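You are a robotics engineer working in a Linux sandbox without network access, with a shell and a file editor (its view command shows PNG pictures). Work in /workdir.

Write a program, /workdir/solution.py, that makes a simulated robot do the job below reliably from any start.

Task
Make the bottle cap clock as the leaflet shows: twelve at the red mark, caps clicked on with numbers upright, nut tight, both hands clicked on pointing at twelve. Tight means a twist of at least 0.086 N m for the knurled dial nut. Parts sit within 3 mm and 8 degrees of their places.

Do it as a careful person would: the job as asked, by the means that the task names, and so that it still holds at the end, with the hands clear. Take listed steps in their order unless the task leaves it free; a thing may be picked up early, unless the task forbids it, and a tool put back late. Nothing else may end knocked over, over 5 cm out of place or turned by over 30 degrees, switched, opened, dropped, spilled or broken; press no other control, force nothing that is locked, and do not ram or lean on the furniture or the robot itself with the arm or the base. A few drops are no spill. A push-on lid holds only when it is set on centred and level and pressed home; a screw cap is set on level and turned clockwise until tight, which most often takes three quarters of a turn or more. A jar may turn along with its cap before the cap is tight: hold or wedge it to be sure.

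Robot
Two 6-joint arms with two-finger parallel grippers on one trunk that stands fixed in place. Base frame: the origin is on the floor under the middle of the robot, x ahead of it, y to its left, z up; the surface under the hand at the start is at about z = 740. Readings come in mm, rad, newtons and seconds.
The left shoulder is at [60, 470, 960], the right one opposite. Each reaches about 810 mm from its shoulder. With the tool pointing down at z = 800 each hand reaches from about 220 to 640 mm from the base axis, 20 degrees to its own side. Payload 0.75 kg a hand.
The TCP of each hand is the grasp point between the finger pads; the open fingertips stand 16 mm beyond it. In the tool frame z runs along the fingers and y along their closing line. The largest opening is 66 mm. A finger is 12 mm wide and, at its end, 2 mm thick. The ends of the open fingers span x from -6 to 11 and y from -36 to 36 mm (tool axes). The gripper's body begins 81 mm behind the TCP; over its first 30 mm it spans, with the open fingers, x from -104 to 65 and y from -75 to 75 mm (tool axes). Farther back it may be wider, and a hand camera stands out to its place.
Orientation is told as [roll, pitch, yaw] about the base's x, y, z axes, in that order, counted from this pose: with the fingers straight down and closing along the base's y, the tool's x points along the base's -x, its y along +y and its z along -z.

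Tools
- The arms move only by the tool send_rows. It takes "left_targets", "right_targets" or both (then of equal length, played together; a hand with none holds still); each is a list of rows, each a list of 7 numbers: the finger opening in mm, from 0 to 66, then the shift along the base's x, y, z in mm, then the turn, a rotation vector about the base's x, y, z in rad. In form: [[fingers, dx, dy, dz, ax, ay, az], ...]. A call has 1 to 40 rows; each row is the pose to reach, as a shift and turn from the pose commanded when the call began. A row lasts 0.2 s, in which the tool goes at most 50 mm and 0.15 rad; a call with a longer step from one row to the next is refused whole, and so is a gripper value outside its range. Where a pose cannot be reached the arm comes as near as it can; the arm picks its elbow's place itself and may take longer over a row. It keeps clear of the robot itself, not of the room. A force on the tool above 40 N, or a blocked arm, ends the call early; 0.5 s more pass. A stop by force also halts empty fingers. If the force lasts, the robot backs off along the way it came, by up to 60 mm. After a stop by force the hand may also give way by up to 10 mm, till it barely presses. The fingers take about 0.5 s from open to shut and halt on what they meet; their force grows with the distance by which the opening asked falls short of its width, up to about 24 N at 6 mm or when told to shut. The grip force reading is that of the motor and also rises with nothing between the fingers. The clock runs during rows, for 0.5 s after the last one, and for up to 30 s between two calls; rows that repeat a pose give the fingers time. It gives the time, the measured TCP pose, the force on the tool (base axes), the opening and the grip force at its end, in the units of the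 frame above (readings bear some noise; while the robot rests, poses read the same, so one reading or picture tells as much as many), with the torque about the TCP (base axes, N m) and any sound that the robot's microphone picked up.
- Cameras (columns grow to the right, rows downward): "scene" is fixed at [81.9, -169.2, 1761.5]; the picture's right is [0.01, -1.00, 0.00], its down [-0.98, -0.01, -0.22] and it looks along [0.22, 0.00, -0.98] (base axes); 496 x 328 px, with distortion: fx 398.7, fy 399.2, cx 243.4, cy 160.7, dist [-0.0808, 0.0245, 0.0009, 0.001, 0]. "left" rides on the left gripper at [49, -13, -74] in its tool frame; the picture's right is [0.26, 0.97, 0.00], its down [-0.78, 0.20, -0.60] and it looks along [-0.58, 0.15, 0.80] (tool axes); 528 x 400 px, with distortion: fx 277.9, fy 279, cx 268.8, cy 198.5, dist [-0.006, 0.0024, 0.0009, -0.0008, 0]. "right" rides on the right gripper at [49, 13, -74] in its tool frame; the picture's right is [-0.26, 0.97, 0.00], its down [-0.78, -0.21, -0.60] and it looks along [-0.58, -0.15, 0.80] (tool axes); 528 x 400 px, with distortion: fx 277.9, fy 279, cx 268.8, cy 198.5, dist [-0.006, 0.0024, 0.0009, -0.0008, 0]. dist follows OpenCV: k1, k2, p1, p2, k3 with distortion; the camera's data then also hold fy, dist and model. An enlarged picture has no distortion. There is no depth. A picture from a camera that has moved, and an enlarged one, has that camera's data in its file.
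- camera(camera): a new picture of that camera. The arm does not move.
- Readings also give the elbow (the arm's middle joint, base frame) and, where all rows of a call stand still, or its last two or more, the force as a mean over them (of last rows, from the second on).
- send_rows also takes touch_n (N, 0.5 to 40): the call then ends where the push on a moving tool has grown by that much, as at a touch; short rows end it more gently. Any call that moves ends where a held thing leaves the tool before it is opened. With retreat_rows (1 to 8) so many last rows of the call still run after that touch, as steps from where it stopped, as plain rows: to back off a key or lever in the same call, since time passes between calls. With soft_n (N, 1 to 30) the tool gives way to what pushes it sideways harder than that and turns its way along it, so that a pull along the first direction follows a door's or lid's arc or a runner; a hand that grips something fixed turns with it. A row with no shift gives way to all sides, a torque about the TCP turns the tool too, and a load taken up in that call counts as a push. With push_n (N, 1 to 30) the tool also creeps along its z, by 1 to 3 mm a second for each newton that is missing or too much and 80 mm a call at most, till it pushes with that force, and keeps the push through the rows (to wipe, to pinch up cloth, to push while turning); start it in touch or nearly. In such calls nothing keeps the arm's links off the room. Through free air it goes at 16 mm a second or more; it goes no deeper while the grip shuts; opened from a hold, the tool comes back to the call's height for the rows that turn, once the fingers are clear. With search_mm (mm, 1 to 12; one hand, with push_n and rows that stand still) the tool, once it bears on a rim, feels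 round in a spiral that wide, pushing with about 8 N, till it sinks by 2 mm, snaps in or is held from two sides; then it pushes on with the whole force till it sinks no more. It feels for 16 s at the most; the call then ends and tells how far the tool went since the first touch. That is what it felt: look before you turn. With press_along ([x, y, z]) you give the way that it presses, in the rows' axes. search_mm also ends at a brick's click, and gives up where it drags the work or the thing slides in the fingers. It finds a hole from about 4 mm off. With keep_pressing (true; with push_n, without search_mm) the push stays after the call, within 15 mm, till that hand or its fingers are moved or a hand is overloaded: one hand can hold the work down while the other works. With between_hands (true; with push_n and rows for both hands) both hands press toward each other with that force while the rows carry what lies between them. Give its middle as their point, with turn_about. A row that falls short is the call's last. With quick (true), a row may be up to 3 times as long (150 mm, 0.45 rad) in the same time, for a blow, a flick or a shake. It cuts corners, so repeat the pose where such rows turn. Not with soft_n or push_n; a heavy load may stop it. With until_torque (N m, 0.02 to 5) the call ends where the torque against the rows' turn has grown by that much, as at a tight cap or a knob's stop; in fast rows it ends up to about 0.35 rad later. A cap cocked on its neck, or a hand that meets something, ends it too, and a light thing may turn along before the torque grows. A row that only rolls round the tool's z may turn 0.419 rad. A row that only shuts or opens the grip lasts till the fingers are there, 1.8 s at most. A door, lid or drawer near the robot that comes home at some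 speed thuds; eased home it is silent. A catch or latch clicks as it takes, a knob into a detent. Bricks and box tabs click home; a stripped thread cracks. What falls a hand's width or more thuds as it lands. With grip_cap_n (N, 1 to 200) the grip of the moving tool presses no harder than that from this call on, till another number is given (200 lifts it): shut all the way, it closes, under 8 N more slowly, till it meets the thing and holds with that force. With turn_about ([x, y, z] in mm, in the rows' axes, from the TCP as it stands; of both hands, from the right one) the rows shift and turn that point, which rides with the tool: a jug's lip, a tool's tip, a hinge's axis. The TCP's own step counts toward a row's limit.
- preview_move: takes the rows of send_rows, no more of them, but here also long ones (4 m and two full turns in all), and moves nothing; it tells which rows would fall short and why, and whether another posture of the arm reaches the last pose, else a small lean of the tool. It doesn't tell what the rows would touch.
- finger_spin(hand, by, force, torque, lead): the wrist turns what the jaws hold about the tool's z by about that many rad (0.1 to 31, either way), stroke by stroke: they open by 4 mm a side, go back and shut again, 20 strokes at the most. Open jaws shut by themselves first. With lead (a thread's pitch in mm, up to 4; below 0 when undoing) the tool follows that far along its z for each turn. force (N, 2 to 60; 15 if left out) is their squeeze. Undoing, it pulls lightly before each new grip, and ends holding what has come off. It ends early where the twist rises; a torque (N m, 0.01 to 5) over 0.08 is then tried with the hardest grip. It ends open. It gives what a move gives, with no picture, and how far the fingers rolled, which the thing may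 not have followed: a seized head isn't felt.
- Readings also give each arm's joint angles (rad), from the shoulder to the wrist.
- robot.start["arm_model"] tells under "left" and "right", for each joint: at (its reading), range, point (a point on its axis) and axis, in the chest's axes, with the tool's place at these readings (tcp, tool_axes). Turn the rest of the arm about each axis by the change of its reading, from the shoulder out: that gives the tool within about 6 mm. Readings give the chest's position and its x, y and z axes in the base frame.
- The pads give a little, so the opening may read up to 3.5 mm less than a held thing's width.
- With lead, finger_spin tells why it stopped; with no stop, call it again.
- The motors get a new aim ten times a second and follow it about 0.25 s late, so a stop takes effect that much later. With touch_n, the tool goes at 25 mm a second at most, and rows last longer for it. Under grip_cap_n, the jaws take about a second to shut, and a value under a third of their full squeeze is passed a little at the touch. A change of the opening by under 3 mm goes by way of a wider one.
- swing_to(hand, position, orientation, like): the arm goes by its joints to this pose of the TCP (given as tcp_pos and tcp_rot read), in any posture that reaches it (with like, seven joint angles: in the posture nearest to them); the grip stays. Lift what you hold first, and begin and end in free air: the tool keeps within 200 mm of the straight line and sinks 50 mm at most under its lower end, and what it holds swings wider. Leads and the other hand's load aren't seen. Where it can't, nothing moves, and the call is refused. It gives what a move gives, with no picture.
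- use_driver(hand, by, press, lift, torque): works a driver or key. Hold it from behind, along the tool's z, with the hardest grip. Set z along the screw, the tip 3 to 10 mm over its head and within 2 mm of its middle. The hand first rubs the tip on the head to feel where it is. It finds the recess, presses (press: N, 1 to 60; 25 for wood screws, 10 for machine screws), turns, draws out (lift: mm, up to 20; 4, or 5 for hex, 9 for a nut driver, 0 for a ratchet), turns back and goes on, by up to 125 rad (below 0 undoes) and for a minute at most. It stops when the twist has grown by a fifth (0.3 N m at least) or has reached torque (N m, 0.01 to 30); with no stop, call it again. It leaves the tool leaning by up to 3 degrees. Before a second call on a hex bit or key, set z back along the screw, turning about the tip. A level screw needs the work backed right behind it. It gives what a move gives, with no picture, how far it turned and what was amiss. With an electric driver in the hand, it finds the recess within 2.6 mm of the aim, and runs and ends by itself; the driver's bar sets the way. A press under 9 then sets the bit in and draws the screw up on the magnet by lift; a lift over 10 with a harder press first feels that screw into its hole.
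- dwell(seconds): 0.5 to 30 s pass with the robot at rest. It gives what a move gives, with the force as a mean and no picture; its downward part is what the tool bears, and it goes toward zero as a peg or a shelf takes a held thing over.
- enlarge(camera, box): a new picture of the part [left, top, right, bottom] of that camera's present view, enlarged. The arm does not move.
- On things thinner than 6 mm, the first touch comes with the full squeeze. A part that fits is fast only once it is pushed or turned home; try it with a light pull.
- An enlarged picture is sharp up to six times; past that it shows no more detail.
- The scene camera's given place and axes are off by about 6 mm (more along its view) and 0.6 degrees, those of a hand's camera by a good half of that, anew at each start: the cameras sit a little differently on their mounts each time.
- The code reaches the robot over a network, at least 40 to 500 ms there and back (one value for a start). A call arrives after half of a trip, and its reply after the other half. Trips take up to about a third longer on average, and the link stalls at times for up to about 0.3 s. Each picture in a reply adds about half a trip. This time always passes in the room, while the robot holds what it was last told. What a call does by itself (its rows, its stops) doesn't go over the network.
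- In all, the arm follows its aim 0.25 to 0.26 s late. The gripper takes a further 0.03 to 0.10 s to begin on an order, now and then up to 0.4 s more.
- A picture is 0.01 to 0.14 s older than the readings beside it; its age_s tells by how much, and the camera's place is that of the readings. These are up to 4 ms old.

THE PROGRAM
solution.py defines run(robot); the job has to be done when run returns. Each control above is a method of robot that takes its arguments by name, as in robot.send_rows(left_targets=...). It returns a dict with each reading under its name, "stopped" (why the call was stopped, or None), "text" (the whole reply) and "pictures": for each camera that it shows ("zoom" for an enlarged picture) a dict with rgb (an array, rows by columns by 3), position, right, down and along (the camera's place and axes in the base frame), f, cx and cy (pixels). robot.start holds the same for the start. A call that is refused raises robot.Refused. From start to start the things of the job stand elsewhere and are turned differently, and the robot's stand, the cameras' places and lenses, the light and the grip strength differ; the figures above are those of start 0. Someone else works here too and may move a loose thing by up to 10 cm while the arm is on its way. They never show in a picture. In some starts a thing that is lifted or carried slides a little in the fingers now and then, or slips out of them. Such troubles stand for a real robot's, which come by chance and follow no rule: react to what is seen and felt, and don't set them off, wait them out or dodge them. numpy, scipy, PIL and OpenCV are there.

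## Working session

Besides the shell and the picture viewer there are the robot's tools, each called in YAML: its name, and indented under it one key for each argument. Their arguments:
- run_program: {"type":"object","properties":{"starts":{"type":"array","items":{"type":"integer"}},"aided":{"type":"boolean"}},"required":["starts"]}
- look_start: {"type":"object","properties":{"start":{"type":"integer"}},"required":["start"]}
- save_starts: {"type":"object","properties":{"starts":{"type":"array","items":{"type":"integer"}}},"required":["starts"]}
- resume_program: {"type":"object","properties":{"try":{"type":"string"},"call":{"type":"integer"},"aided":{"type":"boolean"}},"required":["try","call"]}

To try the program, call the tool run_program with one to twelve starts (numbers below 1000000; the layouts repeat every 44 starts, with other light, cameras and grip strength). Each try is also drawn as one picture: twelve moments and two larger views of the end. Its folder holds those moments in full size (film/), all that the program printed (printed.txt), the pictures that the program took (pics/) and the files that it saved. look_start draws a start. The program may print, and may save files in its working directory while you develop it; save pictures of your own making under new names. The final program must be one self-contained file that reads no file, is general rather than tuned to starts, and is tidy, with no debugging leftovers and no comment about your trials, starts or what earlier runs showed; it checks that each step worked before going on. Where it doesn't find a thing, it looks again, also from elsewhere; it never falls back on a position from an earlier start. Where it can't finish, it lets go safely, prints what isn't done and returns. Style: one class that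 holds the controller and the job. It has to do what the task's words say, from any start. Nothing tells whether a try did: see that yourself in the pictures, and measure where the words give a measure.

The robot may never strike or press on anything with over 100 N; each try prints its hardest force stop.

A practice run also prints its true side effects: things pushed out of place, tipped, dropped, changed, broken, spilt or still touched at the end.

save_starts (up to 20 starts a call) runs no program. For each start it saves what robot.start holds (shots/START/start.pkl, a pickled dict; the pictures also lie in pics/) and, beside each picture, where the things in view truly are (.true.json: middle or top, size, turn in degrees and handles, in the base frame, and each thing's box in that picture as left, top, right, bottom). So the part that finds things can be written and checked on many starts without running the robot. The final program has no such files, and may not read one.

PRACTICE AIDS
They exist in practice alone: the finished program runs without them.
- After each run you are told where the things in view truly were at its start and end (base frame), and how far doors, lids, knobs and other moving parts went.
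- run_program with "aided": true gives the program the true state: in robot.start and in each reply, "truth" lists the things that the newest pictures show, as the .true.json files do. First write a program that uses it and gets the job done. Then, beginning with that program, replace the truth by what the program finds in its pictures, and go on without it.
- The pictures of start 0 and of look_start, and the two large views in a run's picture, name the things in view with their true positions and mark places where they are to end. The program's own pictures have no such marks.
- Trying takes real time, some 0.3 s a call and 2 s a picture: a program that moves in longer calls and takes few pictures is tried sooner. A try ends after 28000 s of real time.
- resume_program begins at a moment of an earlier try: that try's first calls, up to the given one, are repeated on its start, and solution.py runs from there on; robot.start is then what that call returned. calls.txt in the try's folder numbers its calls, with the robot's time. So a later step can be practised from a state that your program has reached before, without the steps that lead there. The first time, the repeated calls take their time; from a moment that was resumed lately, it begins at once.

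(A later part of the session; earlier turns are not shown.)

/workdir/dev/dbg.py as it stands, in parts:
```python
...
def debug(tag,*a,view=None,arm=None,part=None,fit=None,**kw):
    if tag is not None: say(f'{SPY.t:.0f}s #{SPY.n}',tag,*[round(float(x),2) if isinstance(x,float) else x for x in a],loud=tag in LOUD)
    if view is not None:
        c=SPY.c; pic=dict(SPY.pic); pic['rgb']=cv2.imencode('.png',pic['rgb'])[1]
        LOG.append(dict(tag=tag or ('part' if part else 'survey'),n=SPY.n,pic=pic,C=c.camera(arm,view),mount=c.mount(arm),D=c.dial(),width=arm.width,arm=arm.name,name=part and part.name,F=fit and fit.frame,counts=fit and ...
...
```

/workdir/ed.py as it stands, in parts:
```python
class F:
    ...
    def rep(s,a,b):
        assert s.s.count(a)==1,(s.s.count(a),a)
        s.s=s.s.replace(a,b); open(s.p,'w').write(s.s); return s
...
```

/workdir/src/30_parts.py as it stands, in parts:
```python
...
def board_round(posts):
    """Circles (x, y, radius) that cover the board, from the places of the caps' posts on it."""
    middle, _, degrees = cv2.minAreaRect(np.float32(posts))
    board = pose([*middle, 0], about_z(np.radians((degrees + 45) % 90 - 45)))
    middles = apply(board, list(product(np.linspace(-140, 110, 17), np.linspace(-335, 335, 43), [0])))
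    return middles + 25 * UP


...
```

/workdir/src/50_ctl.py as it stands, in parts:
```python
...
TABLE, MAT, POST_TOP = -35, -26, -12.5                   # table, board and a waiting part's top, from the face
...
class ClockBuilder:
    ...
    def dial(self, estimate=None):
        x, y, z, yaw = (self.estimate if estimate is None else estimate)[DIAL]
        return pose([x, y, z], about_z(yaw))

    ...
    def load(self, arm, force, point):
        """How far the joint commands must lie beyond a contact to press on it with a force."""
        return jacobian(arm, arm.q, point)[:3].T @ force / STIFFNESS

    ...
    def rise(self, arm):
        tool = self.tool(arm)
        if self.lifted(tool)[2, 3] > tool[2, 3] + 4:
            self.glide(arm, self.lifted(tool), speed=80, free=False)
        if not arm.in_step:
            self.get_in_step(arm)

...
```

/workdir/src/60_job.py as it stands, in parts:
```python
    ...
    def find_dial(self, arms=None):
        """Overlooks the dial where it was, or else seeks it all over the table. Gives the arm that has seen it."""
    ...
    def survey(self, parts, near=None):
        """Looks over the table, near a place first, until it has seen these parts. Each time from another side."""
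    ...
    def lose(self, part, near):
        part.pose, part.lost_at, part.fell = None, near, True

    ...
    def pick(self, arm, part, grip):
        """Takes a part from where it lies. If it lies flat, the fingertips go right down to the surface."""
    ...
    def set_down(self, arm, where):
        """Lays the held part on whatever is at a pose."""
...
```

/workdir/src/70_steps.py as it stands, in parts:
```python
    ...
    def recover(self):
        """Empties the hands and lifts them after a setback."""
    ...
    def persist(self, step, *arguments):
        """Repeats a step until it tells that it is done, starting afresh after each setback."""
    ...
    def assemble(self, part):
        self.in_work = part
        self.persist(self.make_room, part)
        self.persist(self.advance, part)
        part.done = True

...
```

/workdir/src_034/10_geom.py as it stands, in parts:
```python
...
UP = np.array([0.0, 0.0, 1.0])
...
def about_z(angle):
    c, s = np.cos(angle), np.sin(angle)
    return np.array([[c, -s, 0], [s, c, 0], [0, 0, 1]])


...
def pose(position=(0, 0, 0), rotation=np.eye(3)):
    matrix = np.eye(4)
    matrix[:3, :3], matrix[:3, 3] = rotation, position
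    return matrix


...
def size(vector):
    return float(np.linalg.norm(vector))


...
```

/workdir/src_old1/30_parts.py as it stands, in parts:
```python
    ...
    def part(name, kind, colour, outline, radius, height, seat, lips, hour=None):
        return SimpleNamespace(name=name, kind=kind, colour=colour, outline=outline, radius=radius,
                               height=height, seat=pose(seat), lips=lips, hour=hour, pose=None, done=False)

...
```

```bash
cd /workdir && python - <<'E'
from ed import F
F('30_parts.py').rep("    return middles + 25 * UP\n","    return np.insert(middles[:, :2], 2, 25, axis=1)\n")
E
cat > dev/table.py <<'E'
class Enough(BaseException): pass
_send=ClockBuilder.send
def _sd(c,*a,**k):
    if SPY.t>1900: raise Enough()
    return _send(c,*a,**k)
ClockBuilder.send=_sd
def body(c,rb):
    n=int(os.getcwd().split('start')[-1].split('_')[0]); rng=np.random.default_rng(n)
    P={p.name:p for p in c.parts}
    try:
        c.persist(c.prepare)
        b=c.board; mid=b[:,:2].mean(0); u=(b[-1,:2]-b[42,:2]); u/=size(u); v=np.array([-u[1],u[0]])
        def step(part,edge,gap):
            if not c.dial_known: c.find_dial()
            if part.pose is None: c.survey([part],part.lost_at)
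            s=part.stand[:2,3]-mid; r=part.radius+gap; yaws=np.arange(12)*np.pi/6
            if part.kind=='hand': r+=2; yaws=[np.pi/2,-np.pi/2] if edge!='side' else [0,np.pi]
            xy={'front':mid-u*(150+r)+v*np.clip(s@v,-270,270),'back':mid+u*(150+r)+v*np.sign(s@v)*310,'side':mid+u*(-90)+v*np.sign(s@v)*(360+r)}[edge]
            T=[(0,pose([*xy,c.dial()[2,3]+TABLE+part.height],about_z(a))) for a in rng.permutation(yaws)]
            plan=c.plan(part,T,anywhere=False) or c.plan(part,T,anywhere=True)
            if not plan: debug('END',part.name,'no plan for',edge); return True
            arm,grip,target=plan
            c.pick(arm,part,grip); c.set_down(arm,target); c.rise(arm)
            debug('END',part.name,'laid',edge,gap,target[:3,3])
            c.lose(part,part.stand[:3,3]); c.dial_known=False
            return True
        for name in ('cap 12','cap 1','washer','nut','hour hand','minute hand'):
            p=c.in_work=P[name]
            edge=rng.choice(['front','front','side'] if p.kind!='hand' and name!='cap 1' else ['front'])
            try:
                c.persist(step,p,edge,rng.choice([2,6,14])); c.assemble(p); debug('END',name,'done')
            except Setback as e:
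                debug('END',name,'FAILED',e)
                with suppress(Setback): c.recover()
        c.persist(c.withdraw)
    except Enough: debug('END','time')
LOUD=('END',)
E
./mk.sh dev/dbg.py dev/table.py
```

```text
(no output)
```

run_program:
  starts: [1,3,13,353,47,57]
  aided: true

```text
start 1: the program ran to its end; ended at 1903 s after 1033 calls; force stops 0; side effects: none; picture: runs/035_start1/film.png
truly, at the start (base frame, mm): clock dial middle [480.0, -110.0, 773.0], turned -90.0 degrees; brass washer middle [458.0, 194.0, 758.0], turned 90.0 degrees; number one cap middle [476.0, -282.0, 760.0], turned -70.0 degrees; number two cap middle [544.0, 62.0, 760.0], turned -125.0 degrees; number three cap middle [476.0, -347.0, 760.0], turned -82.0 degrees; number four cap middle [404.0, 61.0, 760.0], turned -35.0 degrees; number five cap middle [544.0, 127.0, 760.0], turned -105.0 degrees; number six cap middle [546.0, -282.0, 760.0], turned -60.0 degrees; number seven cap middle [404.0, 126.0, 760.0], turned -150.0 degrees; number eight cap middle [546.0, -347.0, 760.0], turned -78.0 degrees; number nine cap middle [474.0, 61.0, 760.0], turned -115.0 degrees; number ten cap middle [406.0, -283.0, 760.0], turned -50.0 degrees; number eleven cap middle [406.0, -348.0, 760.0], turned -98.0 degrees; number twelve cap middle [474.0, 126.0, 760.0], turned -135.0 degrees; knurled dial nut middle [528.0, 195.0, 758.0], turned 90.0 degrees; hour hand middle [432.0, -416.0, 760.0], turned -90.0 degrees
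truly, at the end (base frame, mm): clock dial middle [478.0, -152.0, 773.0], turned -94.0 degrees; number one cap middle [555.0, -204.0, 778.0], turned -93.0 degrees; number two cap middle [544.0, 62.0, 760.0], turned -125.0 degrees; number three cap middle [476.0, -348.0, 760.0], turned -82.0 degrees; number four cap middle [404.0, 61.0, 760.0], turned -35.0 degrees; number five cap middle [544.0, 127.0, 760.0], turned -105.0 degrees; number six cap middle [546.0, -282.0, 760.0], turned -60.0 degrees; number seven cap middle [404.0, 126.0, 760.0], turned -150.0 degrees; number eight cap middle [546.0, -347.0, 760.0], turned -78.0 degrees; number nine cap middle [474.0, 61.0, 760.0], turned -115.0 degrees; number ten cap middle [406.0, -283.0, 760.0], turned -50.0 degrees; number eleven cap middle [406.0, -348.0, 760.0], turned -98.0 degrees; number twelve cap middle [571.0, -158.0, 778.0], turned -95.0 degrees; knurled dial nut middle [528.0, 195.0, 758.0], turned 90.0 degrees; hour hand middle [432.0, -416.0, 760.0], turned -90.0 degrees; minute hand middle [538.0, -415.0, 760.0], turned -90.0 degrees
391s #239 END cap 12 laid front 6 [283.34 128.65 748.55]
526s #305 END cap 12 done
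563s #325 END cap 1 laid front 6 [ 292.22 -280.27  748.82]
662s #380 END cap 1 done
711s #404 END washer laid front 6 [290.33 161.3  744.41]
Starting afresh, because no arm can carry the washer to its place.
Starting afresh, because the washer is nowhere to be seen.
Starting afresh, because the washer is not where it was.
Starting afresh, because the washer is nowhere to be seen.
Starting afresh, because the washer is nowhere to be seen.
Starting afresh, because the washer is nowhere to be seen.
1902s #1033 END time

start 3: the program ran to its end; ended at 1898 s after 924 calls; force stops 0; side effects: none; picture: runs/035_start3/film.png
truly, at the start (base frame, mm): clock dial middle [520.0, -13.0, 773.0], turned -89.0 degrees; brass washer middle [497.0, 292.0, 758.0], turned 91.0 degrees; number one cap middle [516.0, -185.0, 760.0], turned -69.0 degrees; number two cap middle [583.0, 159.0, 760.0], turned -124.0 degrees; number three cap middle [517.0, -250.0, 760.0], turned -81.0 degrees; number four cap middle [443.0, 158.0, 760.0], turned -34.0 degrees; number five cap middle [582.0, 224.0, 760.0], turned -104.0 degrees; number six cap middle [586.0, -185.0, 760.0], turned -59.0 degrees; number seven cap middle [442.0, 223.0, 760.0], turned -149.0 degrees; number eight cap middle [587.0, -250.0, 760.0], turned -77.0 degrees; number nine cap middle [513.0, 159.0, 760.0], turned -114.0 degrees; number ten cap middle [446.0, -186.0, 760.0], turned -49.0 degrees; number eleven cap middle [447.0, -251.0, 760.0], turned -97.0 degrees; number twelve cap middle [512.0, 224.0, 760.0], turned -134.0 degrees; knurled dial nut middle [567.0, 292.0, 758.0], turned 91.0 degrees; hour hand middle [474.0, -319.0, 760.0], turned -89.0 degrees
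truly, at the end (base frame, mm): clock dial middle [487.0, -34.0, 773.0], turned -77.0 degrees; number one cap middle [577.0, -62.0, 778.0], turned -77.0 degrees; number two cap middle [584.0, 160.0, 760.0], turned -124.0 degrees; number three cap middle [520.0, -250.0, 760.0], turned -81.0 degrees; number four cap middle [444.0, 158.0, 760.0], turned -34.0 degrees; number five cap middle [583.0, 225.0, 760.0], turned -104.0 degrees; number six cap middle [589.0, -184.0, 760.0], turned -59.0 degrees; number seven cap middle [443.0, 223.0, 760.0], turned -149.0 degrees; number eight cap middle [590.0, -249.0, 760.0], turned -77.0 degrees; number nine cap middle [514.0, 159.0, 760.0], turned -114.0 degrees; number ten cap middle [447.0, -187.0, 760.0], turned -82.0 degrees; number eleven cap middle [450.0, -251.0, 760.0], turned -97.0 degrees; number twelve cap middle [578.0, -13.0, 778.0], turned -78.0 degrees; knurled dial nut middle [487.0, -34.0, 780.0], turned -141.0 degrees; hour hand middle [341.0, -300.0, 743.0], turned 180.0 degrees; minute hand middle [513.0, -27.0, 793.0], turned -76.0 degrees
287s #144 END cap 12 laid side 2 [397.86 363.62 746.28]
478s #246 END cap 12 done
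521s #268 END cap 1 laid front 2 [ 326.97 -186.64  746.75]
666s #349 END cap 1 done
720s #374 END washer laid side 2 [397.95 355.93 742.59]
Starting afresh, because the washer is not where it was.
Starting afresh, because the washer has shifted in the fingers.
961s #490 END washer done
1020s #520 END nut laid front 2 [327.2  255.04 747.42]
The nut has taken a twist of 0.128 N m.
1537s #782 END nut done
1581s #801 END hour hand laid front 6 [ 329.89 -284.97  747.2 ]
Starting afresh, because the hour hand is not where it was.
Starting afresh, because the hands cannot turn the hour hand over.
Starting afresh, because the hands cannot turn the hour hand over.
Starting afresh, because the hands cannot turn the hour hand over.
Starting afresh, because the hands cannot turn the hour hand over.
Starting afresh, because the hands cannot turn the hour hand over.
Starting afresh, because the hands cannot turn the hour hand over.
Starting afresh, because the hands cannot turn the hour hand over.
Starting afresh, because the hands cannot turn the hour hand over.
Starting afresh, because the hands cannot turn the hour hand over.
Starting afresh, because the hands cannot turn the hour hand over.
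Starting afresh, because the hands cannot turn the hour hand over.
Starting afresh, because the hands cannot turn the hour hand over.
Starting afresh, because the hands cannot turn the hour hand over.
1804s #873 END hour hand FAILED the hands cannot turn the hour hand over
1812s #876 END minute hand no plan for front
1889s #921 END minute hand done

start 13: the program ran to its end; ended at 1440 s after 867 calls; force stops 0; side effects: none; picture: runs/035_start13/film.png
truly, at the start (base frame, mm): clock dial middle [510.0, -25.0, 773.0], turned -90.0 degrees; brass washer middle [487.0, 280.0, 758.0], turned 90.0 degrees; number one cap middle [506.0, -197.0, 760.0], turned -70.0 degrees; number two cap middle [573.0, 148.0, 760.0], turned -125.0 degrees; number three cap middle [507.0, -262.0, 760.0], turned -82.0 degrees; number four cap middle [433.0, 147.0, 760.0], turned -35.0 degrees; number five cap middle [573.0, 213.0, 760.0], turned -105.0 degrees; number six cap middle [576.0, -196.0, 760.0], turned -60.0 degrees; number seven cap middle [433.0, 212.0, 760.0], turned -150.0 degrees; number eight cap middle [577.0, -261.0, 760.0], turned -78.0 degrees; number nine cap middle [503.0, 147.0, 760.0], turned -115.0 degrees; number ten cap middle [436.0, -197.0, 760.0], turned -50.0 degrees; number eleven cap middle [437.0, -262.0, 760.0], turned -98.0 degrees; number twelve cap middle [503.0, 212.0, 760.0], turned -135.0 degrees; knurled dial nut middle [557.0, 281.0, 758.0], turned 90.0 degrees; hour hand middle [463.0, -330.0, 760.0], turned -90.0 degrees
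truly, at the end (base frame, mm): clock dial middle [475.0, -37.0, 773.0], turned -86.0 degrees; brass washer middle [475.0, -37.0, 776.0], turned -81.0 degrees; number one cap middle [560.0, -78.0, 778.0], turned -84.0 degrees; number five cap middle [573.0, 213.0, 760.0], turned -104.0 degrees; number six cap middle [578.0, -196.0, 760.0], turned -59.0 degrees; number eight cap middle [578.0, -261.0, 760.0], turned -77.0 degrees; number ten cap middle [437.0, -200.0, 760.0], turned -28.0 degrees; number eleven cap middle [438.0, -262.0, 760.0], turned -97.0 degrees; number twelve cap middle [569.0, -31.0, 778.0], turned -82.0 degrees; knurled dial nut middle [475.0, -37.0, 780.0], turned -144.0 degrees; hour hand middle [491.0, -36.0, 787.0], turned -86.0 degrees; minute hand middle [502.0, -36.0, 793.0], turned -86.0 degrees; teal t-shirt middle [709.0, -528.0, 776.0], its own corners (two of the hem, then the upper outer ends) [[705.0, -449.0, 745.0], [713.0, -521.0, 745.0], [611.0, -577.0, 745.0], [786.0, -473.0, 745.0]], the middle of its top edge [686.0, -612.0, 749.0], 20% lying open; shirt basket middle [700.0, -525.0, 765.0], turned -180.0 degrees; clock project board middle [491.0, -25.0, 751.0], turned -89.0 degrees
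227s #135 END cap 12 laid side 14 [399.65 360.6  745.18]
375s #226 END cap 12 done
406s #247 END cap 1 laid front 14 [ 309.09 -202.42  745.49]
Starting afresh, because the right arm fell short.
547s #335 END cap 1 done
576s #352 END washer laid front 14 [317.46 241.02 741.31]
672s #413 END washer done
714s #436 END nut laid side 6 [399.63 346.9  745.26]
The nut has taken a twist of 0.155 N m.
1174s #716 END nut done
1180s #718 END hour hand no plan for front
1269s #779 END hour hand done
1300s #798 END minute hand laid front 14 [ 314.64 -298.97  745.03]
Starting afresh, because the minute hand has tipped.
1433s #864 END minute hand done

start 353: the program ran to its end; ended at 1903 s after 984 calls; force stops 0; side effects: clock cap12 on the floor; picture: runs/035_start353/film.png
truly, at the start (base frame, mm): clock dial middle [480.0, -110.0, 773.0], turned -90.0 degrees; brass washer middle [458.0, 194.0, 758.0], turned 90.0 degrees; number one cap middle [476.0, -282.0, 760.0], turned -70.0 degrees; number two cap middle [544.0, 62.0, 760.0], turned -125.0 degrees; number three cap middle [476.0, -347.0, 760.0], turned -82.0 degrees; number four cap middle [404.0, 61.0, 760.0], turned -35.0 degrees; number five cap middle [544.0, 127.0, 760.0], turned -105.0 degrees; number six cap middle [546.0, -282.0, 760.0], turned -60.0 degrees; number seven cap middle [404.0, 126.0, 760.0], turned -150.0 degrees; number eight cap middle [546.0, -347.0, 760.0], turned -78.0 degrees; number nine cap middle [474.0, 61.0, 760.0], turned -115.0 degrees; number ten cap middle [406.0, -283.0, 760.0], turned -50.0 degrees; number eleven cap middle [406.0, -348.0, 760.0], turned -98.0 degrees; number twelve cap middle [474.0, 126.0, 760.0], turned -135.0 degrees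; knurled dial nut middle [528.0, 195.0, 758.0], turned 90.0 degrees; hour hand middle [432.0, -416.0, 760.0], turned -90.0 degrees
truly, at the end (base frame, mm): clock dial middle [477.0, -152.0, 773.0], turned -89.0 degrees; brass washer middle [458.0, 194.0, 758.0], turned 90.0 degrees; number two cap middle [544.0, 62.0, 760.0], turned -125.0 degrees; number three cap middle [476.0, -348.0, 760.0], turned -82.0 degrees; number five cap middle [544.0, 127.0, 760.0], turned -105.0 degrees; number six cap middle [546.0, -282.0, 760.0], turned -60.0 degrees; number seven cap middle [404.0, 126.0, 760.0], turned -150.0 degrees; number eight cap middle [546.0, -347.0, 760.0], turned -78.0 degrees; number ten cap middle [406.0, -283.0, 760.0], turned -50.0 degrees; number eleven cap middle [406.0, -348.0, 760.0], turned -98.0 degrees; number twelve cap middle [55.0, 262.0, 3.0], turned -43.0 degrees; knurled dial nut middle [528.0, 195.0, 758.0], turned 90.0 degrees; hour hand middle [432.0, -416.0, 760.0], turned -90.0 degrees; minute hand middle [538.0, -415.0, 760.0], turned -90.0 degrees; clock project board middle [460.0, -111.0, 751.0], turned -90.0 degrees; teal t-shirt middle [659.0, -628.0, 776.0], its own corners (two of the hem, then the upper outer ends) [[655.0, -549.0, 745.0], [663.0, -621.0, 745.0], [561.0, -677.0, 745.0], [736.0, -573.0, 745.0]], the middle of its top edge [636.0, -712.0, 749.0], 20% lying open
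299s #224 END cap 12 laid front 14 [276.14 128.49 749.17]
Starting afresh, because stopped in row 4 (left hand): the held thing left the tool; the commanded pose is now the measured one.
Starting afresh, because the cap 12 is not where it was.
Starting afresh, because the fingers did not close well on the cap 12.
Starting afresh, because stopped in row 8 (left hand): the held thing left the tool; the commanded pose is now the measured one.
Starting afresh, because the cap 12 is nowhere to be seen.
Starting afresh, because the cap 12 is nowhere to be seen.
Starting afresh, because the cap 12 is nowhere to be seen.
Starting afresh, because the cap 12 is nowhere to be seen.
Starting afresh, because the cap 12 is nowhere to be seen.
Starting afresh, because the cap 12 is nowhere to be seen.
Starting afresh, because the cap 12 is nowhere to be seen.
Starting afresh, because the cap 12 is nowhere to be seen.
1903s #984 END time

start 47: the program ran to its end; ended at 1901 s after 1040 calls; force stops 0; side effects: none; picture: runs/035_start47/film.png
truly, at the start (base frame, mm): clock dial middle [520.0, -13.0, 773.0], turned -89.0 degrees; brass washer middle [497.0, 292.0, 758.0], turned 91.0 degrees; number one cap middle [516.0, -185.0, 760.0], turned -69.0 degrees; number two cap middle [583.0, 159.0, 760.0], turned -124.0 degrees; number three cap middle [517.0, -250.0, 760.0], turned -81.0 degrees; number four cap middle [443.0, 158.0, 760.0], turned -34.0 degrees; number five cap middle [582.0, 224.0, 760.0], turned -104.0 degrees; number six cap middle [586.0, -185.0, 760.0], turned -59.0 degrees; number seven cap middle [442.0, 223.0, 760.0], turned -149.0 degrees; number eight cap middle [587.0, -250.0, 760.0], turned -77.0 degrees; number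 nine cap middle [513.0, 159.0, 760.0], turned -114.0 degrees; number ten cap middle [446.0, -186.0, 760.0], turned -49.0 degrees; number eleven cap middle [447.0, -251.0, 760.0], turned -97.0 degrees; number twelve cap middle [512.0, 224.0, 760.0], turned -134.0 degrees; knurled dial nut middle [567.0, 292.0, 758.0], turned 91.0 degrees; hour hand middle [474.0, -319.0, 760.0], turned -89.0 degrees
truly, at the end (base frame, mm): clock dial middle [520.0, -59.0, 773.0], turned -91.0 degrees; number two cap middle [583.0, 159.0, 760.0], turned -124.0 degrees; number three cap middle [517.0, -250.0, 760.0], turned -81.0 degrees; number four cap middle [443.0, 158.0, 760.0], turned -34.0 degrees; number five cap middle [582.0, 224.0, 760.0], turned -104.0 degrees; number seven cap middle [442.0, 223.0, 760.0], turned -149.0 degrees; number eight cap middle [587.0, -250.0, 760.0], turned -77.0 degrees; number nine cap middle [513.0, 159.0, 760.0], turned -114.0 degrees; number ten cap middle [446.0, -186.0, 760.0], turned -49.0 degrees; number eleven cap middle [447.0, -251.0, 760.0], turned -97.0 degrees; number twelve cap middle [614.0, -61.0, 778.0], turned -93.0 degrees; hour hand middle [474.0, -319.0, 760.0], turned -89.0 degrees; minute hand middle [580.0, -318.0, 760.0], turned -89.0 degrees; teal t-shirt middle [709.0, -528.0, 776.0], its own corners (two of the hem, then the upper outer ends) [[705.0, -449.0, 745.0], [713.0, -521.0, 745.0], [611.0, -577.0, 745.0], [786.0, -473.0, 745.0]], the middle of its top edge [686.0, -612.0, 749.0], 20% lying open; shirt basket middle [700.0, -525.0, 765.0], turned -180.0 degrees; clock project board middle [500.0, -13.0, 751.0], turned -89.0 degrees
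269s #131 END cap 12 laid front 14 [310.07 222.67 746.71]
472s #235 END cap 12 done
519s #261 END cap 1 laid front 6 [ 322.15 -187.09  746.9 ]
624s #321 END cap 1 done
668s #342 END washer laid front 14 [317.45 254.87 742.74]
Starting afresh, because the washer is not where it was.
Starting afresh, because the washer is nowhere to be seen.
Starting afresh, because the washer is nowhere to be seen.
Starting afresh, because the washer is nowhere to be seen.
Starting afresh, because the washer is nowhere to be seen.
Starting afresh, because the washer is nowhere to be seen.
Starting afresh, because the washer is nowhere to be seen.
Starting afresh, because the washer is nowhere to be seen.
1900s #1040 END time

start 57: the program ran to its end; ended at 1916 s after 921 calls; force stops 1, the hardest at 44 N; side effects: none; picture: runs/035_start57/film.png
truly, at the start (base frame, mm): clock dial middle [510.0, -24.0, 773.0], turned -89.0 degrees; brass washer middle [487.0, 281.0, 758.0], turned 91.0 degrees; number one cap middle [506.0, -196.0, 760.0], turned -69.0 degrees; number two cap middle [573.0, 148.0, 760.0], turned -124.0 degrees; number three cap middle [507.0, -261.0, 760.0], turned -81.0 degrees; number four cap middle [433.0, 147.0, 760.0], turned -34.0 degrees; number five cap middle [573.0, 213.0, 760.0], turned -104.0 degrees; number six cap middle [576.0, -196.0, 760.0], turned -59.0 degrees; number seven cap middle [433.0, 212.0, 760.0], turned -149.0 degrees; number eight cap middle [577.0, -261.0, 760.0], turned -77.0 degrees; number nine cap middle [503.0, 148.0, 760.0], turned -114.0 degrees; number ten cap middle [436.0, -197.0, 760.0], turned -49.0 degrees; number eleven cap middle [437.0, -262.0, 760.0], turned -97.0 degrees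; number twelve cap middle [503.0, 213.0, 760.0], turned -134.0 degrees; knurled dial nut middle [557.0, 281.0, 758.0], turned 91.0 degrees; hour hand middle [463.0, -330.0, 760.0], turned -89.0 degrees
truly, at the end (base frame, mm): clock dial middle [475.0, -36.0, 773.0], turned -92.0 degrees; brass washer middle [475.0, -35.0, 776.0], turned 111.0 degrees; number one cap middle [555.0, -85.0, 778.0], turned -92.0 degrees; number three cap middle [511.0, -262.0, 760.0], turned -81.0 degrees; number six cap middle [580.0, -196.0, 760.0], turned -59.0 degrees; number eight cap middle [580.0, -261.0, 760.0], turned -77.0 degrees; number ten cap middle [440.0, -198.0, 760.0], turned -49.0 degrees; number eleven cap middle [441.0, -263.0, 760.0], turned -97.0 degrees; number twelve cap middle [569.0, -39.0, 778.0], turned -93.0 degrees; knurled dial nut middle [475.0, -36.0, 780.0], turned -35.0 degrees; hour hand middle [331.0, -277.0, 743.0], turned 0.0 degrees; minute hand middle [573.0, -329.0, 760.0], turned -89.0 degrees; clock project board middle [493.0, -25.0, 751.0], turned -89.0 degrees; shirt basket middle [700.0, -524.0, 765.0], turned -180.0 degrees; teal t-shirt middle [710.0, -528.0, 776.0], its own corners (two of the hem, then the upper outer ends) [[705.0, -449.0, 745.0], [713.0, -521.0, 745.0], [611.0, -577.0, 745.0], [786.0, -473.0, 745.0]], the middle of its top edge [686.0, -612.0, 749.0], 20% lying open
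267s #135 END cap 12 laid front 14 [310.88 210.17 744.42]
511s #260 END cap 12 done
555s #284 END cap 1 laid front 2 [ 321.96 -202.46  744.81]
683s #355 END cap 1 done
722s #373 END washer laid front 14 [318.65 240.8  740.73]
Starting afresh, because the fingers did not close well on the washer.
Starting afresh, because stopped in row 3 (left hand): the force on the tool passed its limit at 44 N (the readings are from after the stop); the commanded pose is now the measured one.
Starting afresh, because the fingers did not close well on the washer.
Starting afresh, because the fingers did not close well on the washer.
1030s #524 END washer done
1075s #550 END nut laid front 14 [316.65 240.81 745.5 ]
The nut has taken a twist of 0.128 N m.
1557s #808 END nut done
1611s #838 END hour hand laid front 6 [ 323.44 -299.21  745.1 ]
Starting afresh, because no arm can carry the hour hand to its place.
Starting afresh, because no arm can carry the hour hand to its place.
1916s #921 END time
```

```bash
cd /workdir && awk '/cap 12 laid/{f=1} f' runs/035_start353/trace.txt | grep -v "survey" | cut -c1-170 | head -70
```

```text
299s #224 END cap 12 laid front 14 [276.14 128.49 749.17]
299s #224 ===== cap 12
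309s #227 bring [ 481.5  -107.33] [ 476.5  -112.33] 14.96 0.71 False
388s #264 found cap 12 [277.69 124.44 749.11] 0.0
388s #264 hand over cap 12 left 0.6 0.89
403s #267   seen 22 [ 0.09  0.82 -2.64] 0.01
407s #270   seen 0 [ 0.24 -0.21 -2.1 ] 0.01
413s #275   at grip [ 0.67 -0.17  1.46]
414s #276    felt 0 [-0.53  0.91 -1.56]
416s #277    felt 0 [-0.52  0.69 -1.7 ]
416s #277   touch [-0.52  0.69 -1.7 ]
  [278] send_rows ['stopped in row 4 (left hand): the held thing left the tool; the commanded pose is now the measured one']
417s #278 SETBACK stopped in row 4 (left hand): the held thing left the tool; the commanded pose is now the measured one
434s #284 hand over cap 12 left 0.6 0.88
452s #288 SETBACK the cap 12 is not where it was
476s #297 found cap 12 [276.52 154.76 749.05] 0.0
476s #297 hand over cap 12 left 0.6 0.88
486s #299   seen 22 [-0.94 -0.37 -2.82] 0.01
489s #302   seen 0 [ 0.51 -0.02 -2.25] 0.01
499s #310   at grip [-0.6  -0.02  1.85]
501s #311    felt 0 [-0.03  0.91 -1.87]
502s #312    felt 0 [-0.01  0.74 -1.86]
502s #312   touch [-0.01  0.74 -1.86]
504s #313   width 0.0
504s #313 SETBACK the fingers did not close well on the cap 12
519s #318 hand over cap 12 left 0.6 0.88
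536s #322   seen 22 [-4.33  3.02 -2.51] 0.01
540s #325   seen 0 [-0.08  0.23 -2.36] 0.01
546s #330   at grip [ 0.42 -0.31  1.33]
548s #331    felt 0 [-0.73  1.07 -1.39]
549s #332    felt 0 [-0.91  1.19 -1.85]
549s #332   touch [-0.91  1.19 -1.85]
550s #333   width 29.7
  [334] send_rows ['heard: thud', 'stopped in row 8 (left hand): the held thing left the tool; the commanded pose is now the measured one']
553s #334 SETBACK stopped in row 8 (left hand): the held thing left the tool; the commanded pose is now the measured one
718s #417 bring [ 481.42 -107.03] [ 481.42 -152.03] 147.61 36.88 True
734s #426   dragged 2.6 [ -2.65 -42.04   0.21]
739s #430 dial moved [ 0.41  0.38 -0.27] 1.42 [(70, 74), (17, 20), (78, 78), (41, 42), (18, 19), (138, 138)]
739s #430 SETBACK the cap 12 is nowhere to be seen
897s #508 bring [ 479.4  -148.64] [ 479.4  -148.64] 144.33 144.33 True
897s #508 SETBACK the cap 12 is nowhere to be seen
1057s #584 bring [ 479.38 -148.52] [ 479.38 -148.52] 144.33 144.33 True
1057s #584 SETBACK the cap 12 is nowhere to be seen
1215s #663 bring [ 479.47 -148.58] [ 479.47 -148.58] 144.33 144.33 True
1215s #663 SETBACK the cap 12 is nowhere to be seen
1391s #742 bring [ 479.5  -148.73] [ 479.5  -148.73] 144.33 144.33 True
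1391s #742 SETBACK the cap 12 is nowhere to be seen
1553s #818 bring [ 479.41 -148.53] [ 479.41 -148.53] 144.33 144.33 True
1553s #818 SETBACK the cap 12 is nowhere to be seen
1715s #897 bring [ 479.55 -148.71] [ 479.55 -148.71] 144.33 144.33 True
1715s #897 SETBACK the cap 12 is nowhere to be seen
1881s #974 bring [ 479.47 -148.64] [ 479.47 -148.64] 144.33 144.33 True
1881s #974 SETBACK the cap 12 is nowhere to be seen
1903s #984 END time
```

```bash
cd /workdir && for s in 47 1 57; do echo == $s; awk '/washer laid/{f=1} f' runs/035_start$s/trace.txt | grep -v "felt\|down" | cut -c1-150 | head -28; done; cat dev/show.py | head -40
```

```text
== 47
668s #342 END washer laid front 14 [317.45 254.87 742.74]
668s #342 ===== washer
674s #345 bring [455.62 -33.87] [480.62 -28.87] 7.42 2.55 False
684s #348 survey left [488.52 292.32 776.39] ['washer']
688s #350 survey left [488.52 292.32 776.39] ['washer']
696s #353 survey left [488.52 292.32 776.39] ['washer']
702s #355 survey left [515.62 286.13 763.89] ['washer']
705s #358 survey left [450.62 286.13 763.89] ['washer']
708s #360 survey left [515.62 206.13 763.89] ['washer']
711s #363 survey left [450.62 206.13 763.89] ['washer']
715s #365 survey left [380.62 286.13 763.89] ['washer']
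718s #367 survey left [380.62 206.13 763.89] ['washer']
721s #370 found washer [318.74 251.13 743.92] 0.13
721s #370 survey left [325.62 286.13 763.89] []
721s #370 plan washer left 0.4 28.83
730s #372 SETBACK the washer is not where it was
751s #380 survey left [318.74 251.13 776.38] ['washer']
758s #382 survey left [318.74 251.13 776.38] ['washer']
763s #384 survey left [318.74 251.13 776.38] ['washer']
768s #386 survey left [325.65 286.06 763.88] ['washer']
770s #388 survey left [325.65 206.06 763.88] ['washer']
774s #390 survey left [380.65 286.06 763.88] ['washer']
776s #392 survey left [380.65 206.06 763.88] ['washer']
779s #394 survey left [450.65 286.06 763.88] ['washer']
782s #396 survey left [450.65 206.06 763.88] ['washer']
785s #398 survey left [325.65  96.06 763.88] ['washer']
788s #400 survey left [380.65  96.06 763.88] ['washer']
791s #402 survey left [515.65 286.06 763.88] ['washer']
== 1
711s #404 END washer laid front 6 [290.33 161.3  744.41]
711s #404 ===== washer
724s #407 bring [ 482.   -104.97] [ 482.   -104.97] 0.0 0.0 False
732s #412 survey left [452.99 200.5  777.99] ['washer']
739s #414 survey left [452.99 200.5  777.99] ['washer']
746s #416 survey left [452.99 200.5  777.99] ['washer']
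751s #419 survey left [477.   215.03 765.49] ['washer']
755s #423 survey left [407.   215.03 765.49] ['washer']
759s #428 survey left [477.   135.03 765.49] ['washer']
765s #431 survey left [407.   135.03 765.49] ['washer']
769s #433 survey left [542.   215.03 765.49] ['washer']
772s #435 survey left [352.   215.03 765.49] ['washer']
775s #438 survey left [542.   135.03 765.49] ['washer']
779s #440 survey left [352.   135.03 765.49] ['washer']
783s #443 survey left [477.    25.03 765.49] ['washer']
786s #446 survey left [407.    25.03 765.49] ['washer']
790s #450 found washer [555.74  69.59 756.29] 0.37
790s #450 survey left [542.    25.03 765.49] []
790s #450 bring [ 482.   -104.97] [422.   -59.97] 279.06 83.44 True
814s #459   dragged 2.6 [-52.81  38.71  -0.02]
819s #463 dial moved [-0.39 -0.1   0.02] -4.09 [(71, 71), (20, 20), (72, 72), (30, 33), (17, 17), (102, 103)]
819s #463 bring [429.11 -66.43] [419.11 -61.43] 101.09 76.23 True
838s #472   dragged 2.6 [-2.58  2.39 -0.05]
847s #476 dial moved [-1.12  0.05 -0.08] -3.33 [(71, 71), (19, 20), (69, 69), (28, 30), (15, 15), (103, 106)]
847s #476 bring [425.94 -63.98] [420.94 -58.98] 90.67 72.63 True
862s #483   dragged 3.0 [-3.36  3.88 -0.  ]
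871s #487 dial moved [0.44 0.05 0.07] -3.01 [(71, 72), (20, 20), (71, 71), (30, 32), (15, 15), (103, 104)]
871s #487 bring [423.1  -59.88] [418.1  -59.88] 77.23 70.5 True
== 57
722s #373 END washer laid front 14 [318.65 240.8  740.73]
722s #373 ===== washer
733s #376 bring [448.38 -35.99] [473.38 -35.99] 6.85 2.5 False
742s #380 survey left [489.85 277.67 774.36] ['washer']
747s #382 survey left [489.85 277.67 774.36] ['washer']
754s #384 survey left [489.85 277.67 774.36] ['washer']
759s #386 survey left [508.38 284.01 761.86] ['washer']
762s #389 survey left [443.38 284.01 761.86] ['washer']
765s #391 survey left [508.38 204.01 761.86] ['washer']
767s #394 survey left [443.38 204.01 761.86] ['washer']
772s #397 found washer [322.78 243.78 740.86] 0.0
772s #397 survey left [373.38 284.01 761.86] []
772s #397 plan washer left 0.4 15.0
780s #399   seen 22 [-2.93 -5.53 -0.28] 0.01
784s #402   seen 0 [-0.27 -0.09 -0.49] 0.0
794s #409   at grip [ 0.32 -0.23  1.67]
799s #412   touch [-1.08  0.39 -1.67]
800s #413   width 0.0
804s #415 SETBACK the fingers did not close well on the washer
816s #420 plan washer left 0.4 30.0
828s #423   seen 22 [ 7.24  1.74 -1.11] 0.02
  [431] send_rows ['stopped in row 3 (left hand): the force on the tool passed its limit at 44 N (the readings are from after the stop); the commanded
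840s #431 SETBACK stopped in row 3 (left hand): the force on the tool passed its limit at 44 N (the readings are from after the stop); the commanded p
854s #437 plan washer left 0.3 -165.0
870s #440   seen 22 [ 3.07  3.53 -0.38] 0.01
876s #445   seen 0 [-0.54 -0.01 -1.33] 0.0
881s #448   at grip [ 0.07 -0.07  1.76]
886s #451   touch [-1.58  0.95 -2.24]
import sys; sys.path.insert(0,'/workdir'); sys.path.insert(0,'/workdir/dev')
from t2 import *
def load(run):
    log=[e for e in pickle.load(open(f'runs/{run}/log.pkl','rb')) if 'pic' in e]
    for e in log:
        if e['pic']['rgb'].ndim<3: e['pic']['rgb']=cv2.imdecode(e['pic']['rgb'],1)
    return log
def view_of(e):
    v=make_view(e['pic']); hide_fingers(v,e['mount'],e['width']); return v
if __name__=='__main__':
    log=load(sys.argv[1]); sel=sys.argv[4:]; ims=[]
    for i,e in enumerate(log):
        rng=[s for s in sel if '-' in s]
        if sel and not(e['tag'] in sel or str(e.get('name')) in sel or str(e['n']) in sel or any(int(s.split('-')[0])<=e['n']<=int(s.split('-')[1]) for s in rng)): continue
        im=draw(e['pic'],view_of(e),part_of(e['name']),e['F']) if e.get('F') is not None and e.get('name') else e['pic']['rgb'][::-1,::-1,::-1].copy()
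        cv2.putText(im,f"{e['n']} {e['tag']} {e.get('name')}",(4,22),0,.8,(0,255,0),2); ims.append(im)
    mont(ims,int(sys.argv[2]),w=int(sys.argv[3]))
```

```bash
cd /workdir && sed -n '/    def settle/,/    def look/p' src/50_ctl.py; python - <<'E'
import pickle,numpy as np
np.set_printoptions(precision=1,suppress=True,linewidth=200)
R=pickle.load(open('runs/035_start57/replies.pkl','rb'))
for i in range(420,433):
    n,kw,r=R[i]
    rows=kw.get('left_targets')
    print(i+1,n,len(rows) if rows else '',np.array(rows[-1][:4]) if rows else '',r.get('left_tcp_pos'),r.get('left_contact_force'))
E
python dev/show.py 035_start57 4 400 397-445
```

```text
    def settle(self, arm, goal, point, across, upward, axes=np.eye(3)):
        """Brings a point of the tool within `across` and `upward` of where a tool pose has it, as far as may be.

        The shoulder and elbow move in coarse jerks, so the wrist alone does the last millimetres.
        """
        into_axes = np.kron(np.eye(2), axes.T)
        for _ in range(12):
            twist = turn_vector(goal[:3, :3] @ self.tool(arm)[:3, :3].T)
            error = into_axes @ np.r_[-self.gap(arm, goal, point), twist]
            coarse = abs(error[2]) > upward or size(error[:2]) > 3 or size(error[3:5]) > 0.025
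            if not coarse and size(error[:2]) < across and abs(error[5]) < 0.02:
                return
            weights = np.array([1, 1, 1 if coarse else 0.1, 60, 60, 60])
            moving = np.array([coarse] * 3 + [True] * 3)
            for _ in range(2):
                slope = into_axes @ jacobian(arm, arm.q, point) * weights[:, None] * moving
                step = np.linalg.solve(slope.T @ slope + 400 * np.eye(6), slope.T @ (error * weights))
                moving &= np.abs(step) > [0.002, 0.001, 0.003, 0.0005, 0.0005, 0.008]
            self.follow(arm, np.array([arm.q + step * moving]))
        debug('  unsettled', self.gap(arm, goal, point))

    def gap(self, arm, goal, point):
        """How far a point of the tool is from where a tool pose has it."""
        return apply(self.tool(arm), point) - apply(goal, point)

    def set_fingers(self, arm, opening, down=0):
        """Opens or shuts the fingers, bearing down with a force meanwhile."""
        rows = 3 + int(abs(opening - arm.width) / 45)
        self.send(arm, [self.aim(arm, arm.q) + self.load(arm, -down * UP, TIP)] * rows, opening)

    # ---- looking

    def look(self, arm, points=None, margin=0):
421 send_rows   [337.4, 398.4, 936.7] [-0.6, -0.1, 1.1]
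422 send_rows 23 [  40.   -21.  -153.5 -154.6] [315.9, 248.5, 780.4] [-1.0, -0.6, 0.5]
423 enlarge   None None
424 send_rows 4 [ 32.5   7.4   1.7 -11.4] [324.0, 250.3, 769.0] [-0.2, 0.3, -0.1]
425 send_rows 5 [32.5 -0.1 -0.1 -8.5] [324.1, 249.1, 764.8] [-5.1, 3.2, 12.7]
426 send_rows 3 [32.5 -0.8  0.  -1.4] [324.0, 249.2, 764.8] [-4.3, 4.4, 11.0]
427 send_rows 3 [32.5 -0.   0.5 -1.3] [324.0, 249.1, 764.8] [-4.4, 4.1, 12.8]
428 send_rows 3 [32.5 -0.1  0.  -1.2] [324.4, 248.9, 764.6] [-7.1, 6.3, 21.7]
429 send_rows 3 [32.5 -0.7  0.1 -1.4] [324.2, 248.9, 764.6] [-5.7, 5.2, 19.9]
430 send_rows 3 [32.5 -0.3  0.5 -1.2] [324.2, 248.8, 764.5] [-6.6, 6.4, 20.2]
431 send_rows 3 [32.5 -0.3  0.6 -1.4] [323.9, 249.7, 764.7] [-4.2, 2.2, 5.6]
432 send_rows 3 [42.8  0.   0.   0. ] [323.4, 251.0, 765.2] [-4.5, 3.3, 5.8]
433 send_rows 8 [42.8 -0.3 -0.  64.9] [323.5, 248.6, 832.4] [-2.0, 2.2, 0.6]
```

View /workdir/v/a.png

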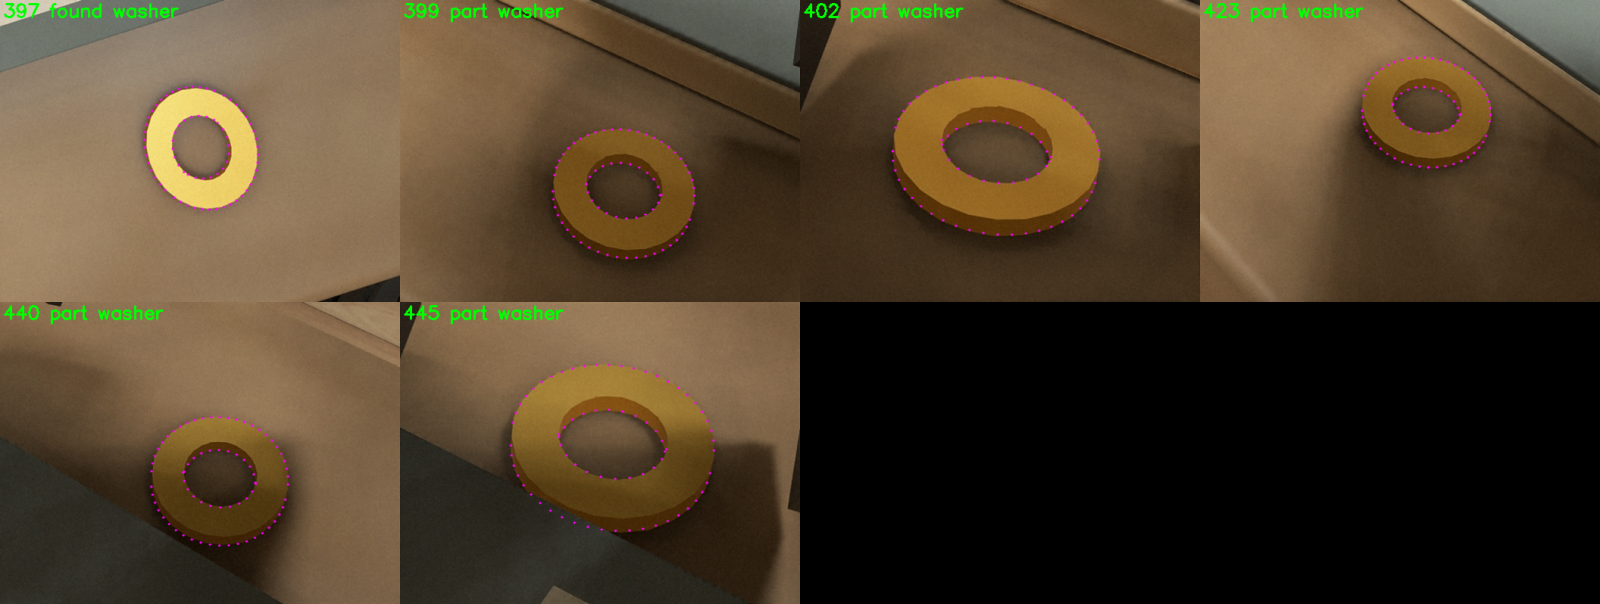

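```bash
cd /workdir && ls -d runs/*/replies.pkl | sed 's/_start.*//' | sort | uniq -c | tail -12 | tr '\n' ' '; python - <<'E'
import pickle,numpy as np,glob
np.set_printoptions(precision=1,suppress=True,linewidth=200)
F=[]
for f in sorted(glob.glob('runs/02[3-7]*/replies.pkl')+glob.glob('runs/035*/replies.pkl')):
    R=pickle.load(open(f,'rb'))
    for i,(n,kw,r) in enumerate(R):
        for a in('left','right'):
            rows=kw.get(a+'_targets')
            # settle steps: 3 rows, first two equal, last differs
            if rows and len(rows)==3 and rows[0]==rows[1] and rows[1]!=rows[2] and abs(rows[0][0]-r[a+'_gripper_width'])<40:
                F.append((r[a+'_contact_force'][2],f,i+1))
z=np.array([f[0] for f in F]); print(len(z),np.percentile(z,[1,50,90,99,99.5,99.9]))
for t in (8,10,12,14,16,18,20): print(t,(z>t).sum(),end='; ')
print()
import collections
c=collections.defaultdict(list)
for f in F:
    if f[0]>12: c[f[1]].append((f[2],round(f[0])))
for k,v in list(c.items())[:25]: print(k,v[:14])
E
```

```text
      7 runs/020       8 runs/021       8 runs/022      10 runs/023      12 runs/024      12 runs/025       6 runs/026       1 runs/027       1 runs/031       1 runs/032       1 runs/033       6 runs/035 16 [-1.3 -0.5 -0.1  1.   1.1  1.2]
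8 0; 10 0; 12 0; 14 0; 16 0; 18 0; 20 0; 
```

```bash
cd /workdir && python - <<'E'
import pickle,numpy as np,glob
np.set_printoptions(precision=1,suppress=True,linewidth=200)
F=[]
for f in sorted(glob.glob('runs/02[3-7]*/replies.pkl')+glob.glob('runs/035*/replies.pkl')):
    R=pickle.load(open(f,'rb'))
    for i,(n,kw,r) in enumerate(R):
        for a in('left','right'):
            rows=kw.get(a+'_targets')
            if rows and len(rows)==3 and np.allclose(rows[0],rows[1],atol=1e-6) and not np.allclose(rows[1],rows[2],atol=1e-6):
                F.append((r[a+'_contact_force'][2],f,i+1))
z=np.array([f[0] for f in F]); print(len(z),np.percentile(z,[1,50,90,99,99.5,99.9]))
for t in (8,10,12,14,16,18,20): print(t,(z>t).sum(),end='; ')
print()
import collections
c=collections.defaultdict(list)
for f in F:
    if f[0]>10: c[f[1]].append((f[2],round(f[0])))
for k,v in list(c.items())[:25]: print(k[5:-12],v[:14])
E
```

```text
11141 [-2.  -0.3  0.6  5.   7.8 16.3]
8 52; 10 34; 12 22; 14 14; 16 12; 18 11; 20 8; 
023_start44 [(155, 11), (157, 13), (158, 12), (159, 13), (240, 10), (242, 12), (243, 11), (244, 10), (245, 12)]
023_start47 [(804, 12), (806, 11), (808, 13), (809, 12)]
023_start55 [(669, 10), (670, 14), (671, 15), (672, 16), (673, 19), (674, 20), (675, 24), (676, 25), (677, 26), (678, 26), (680, 30), (681, 30)]
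024_start221 [(879, 13), (881, 10), (882, 12), (883, 10)]
035_start57 [(426, 11), (427, 13), (428, 22), (429, 20), (430, 20)]
```

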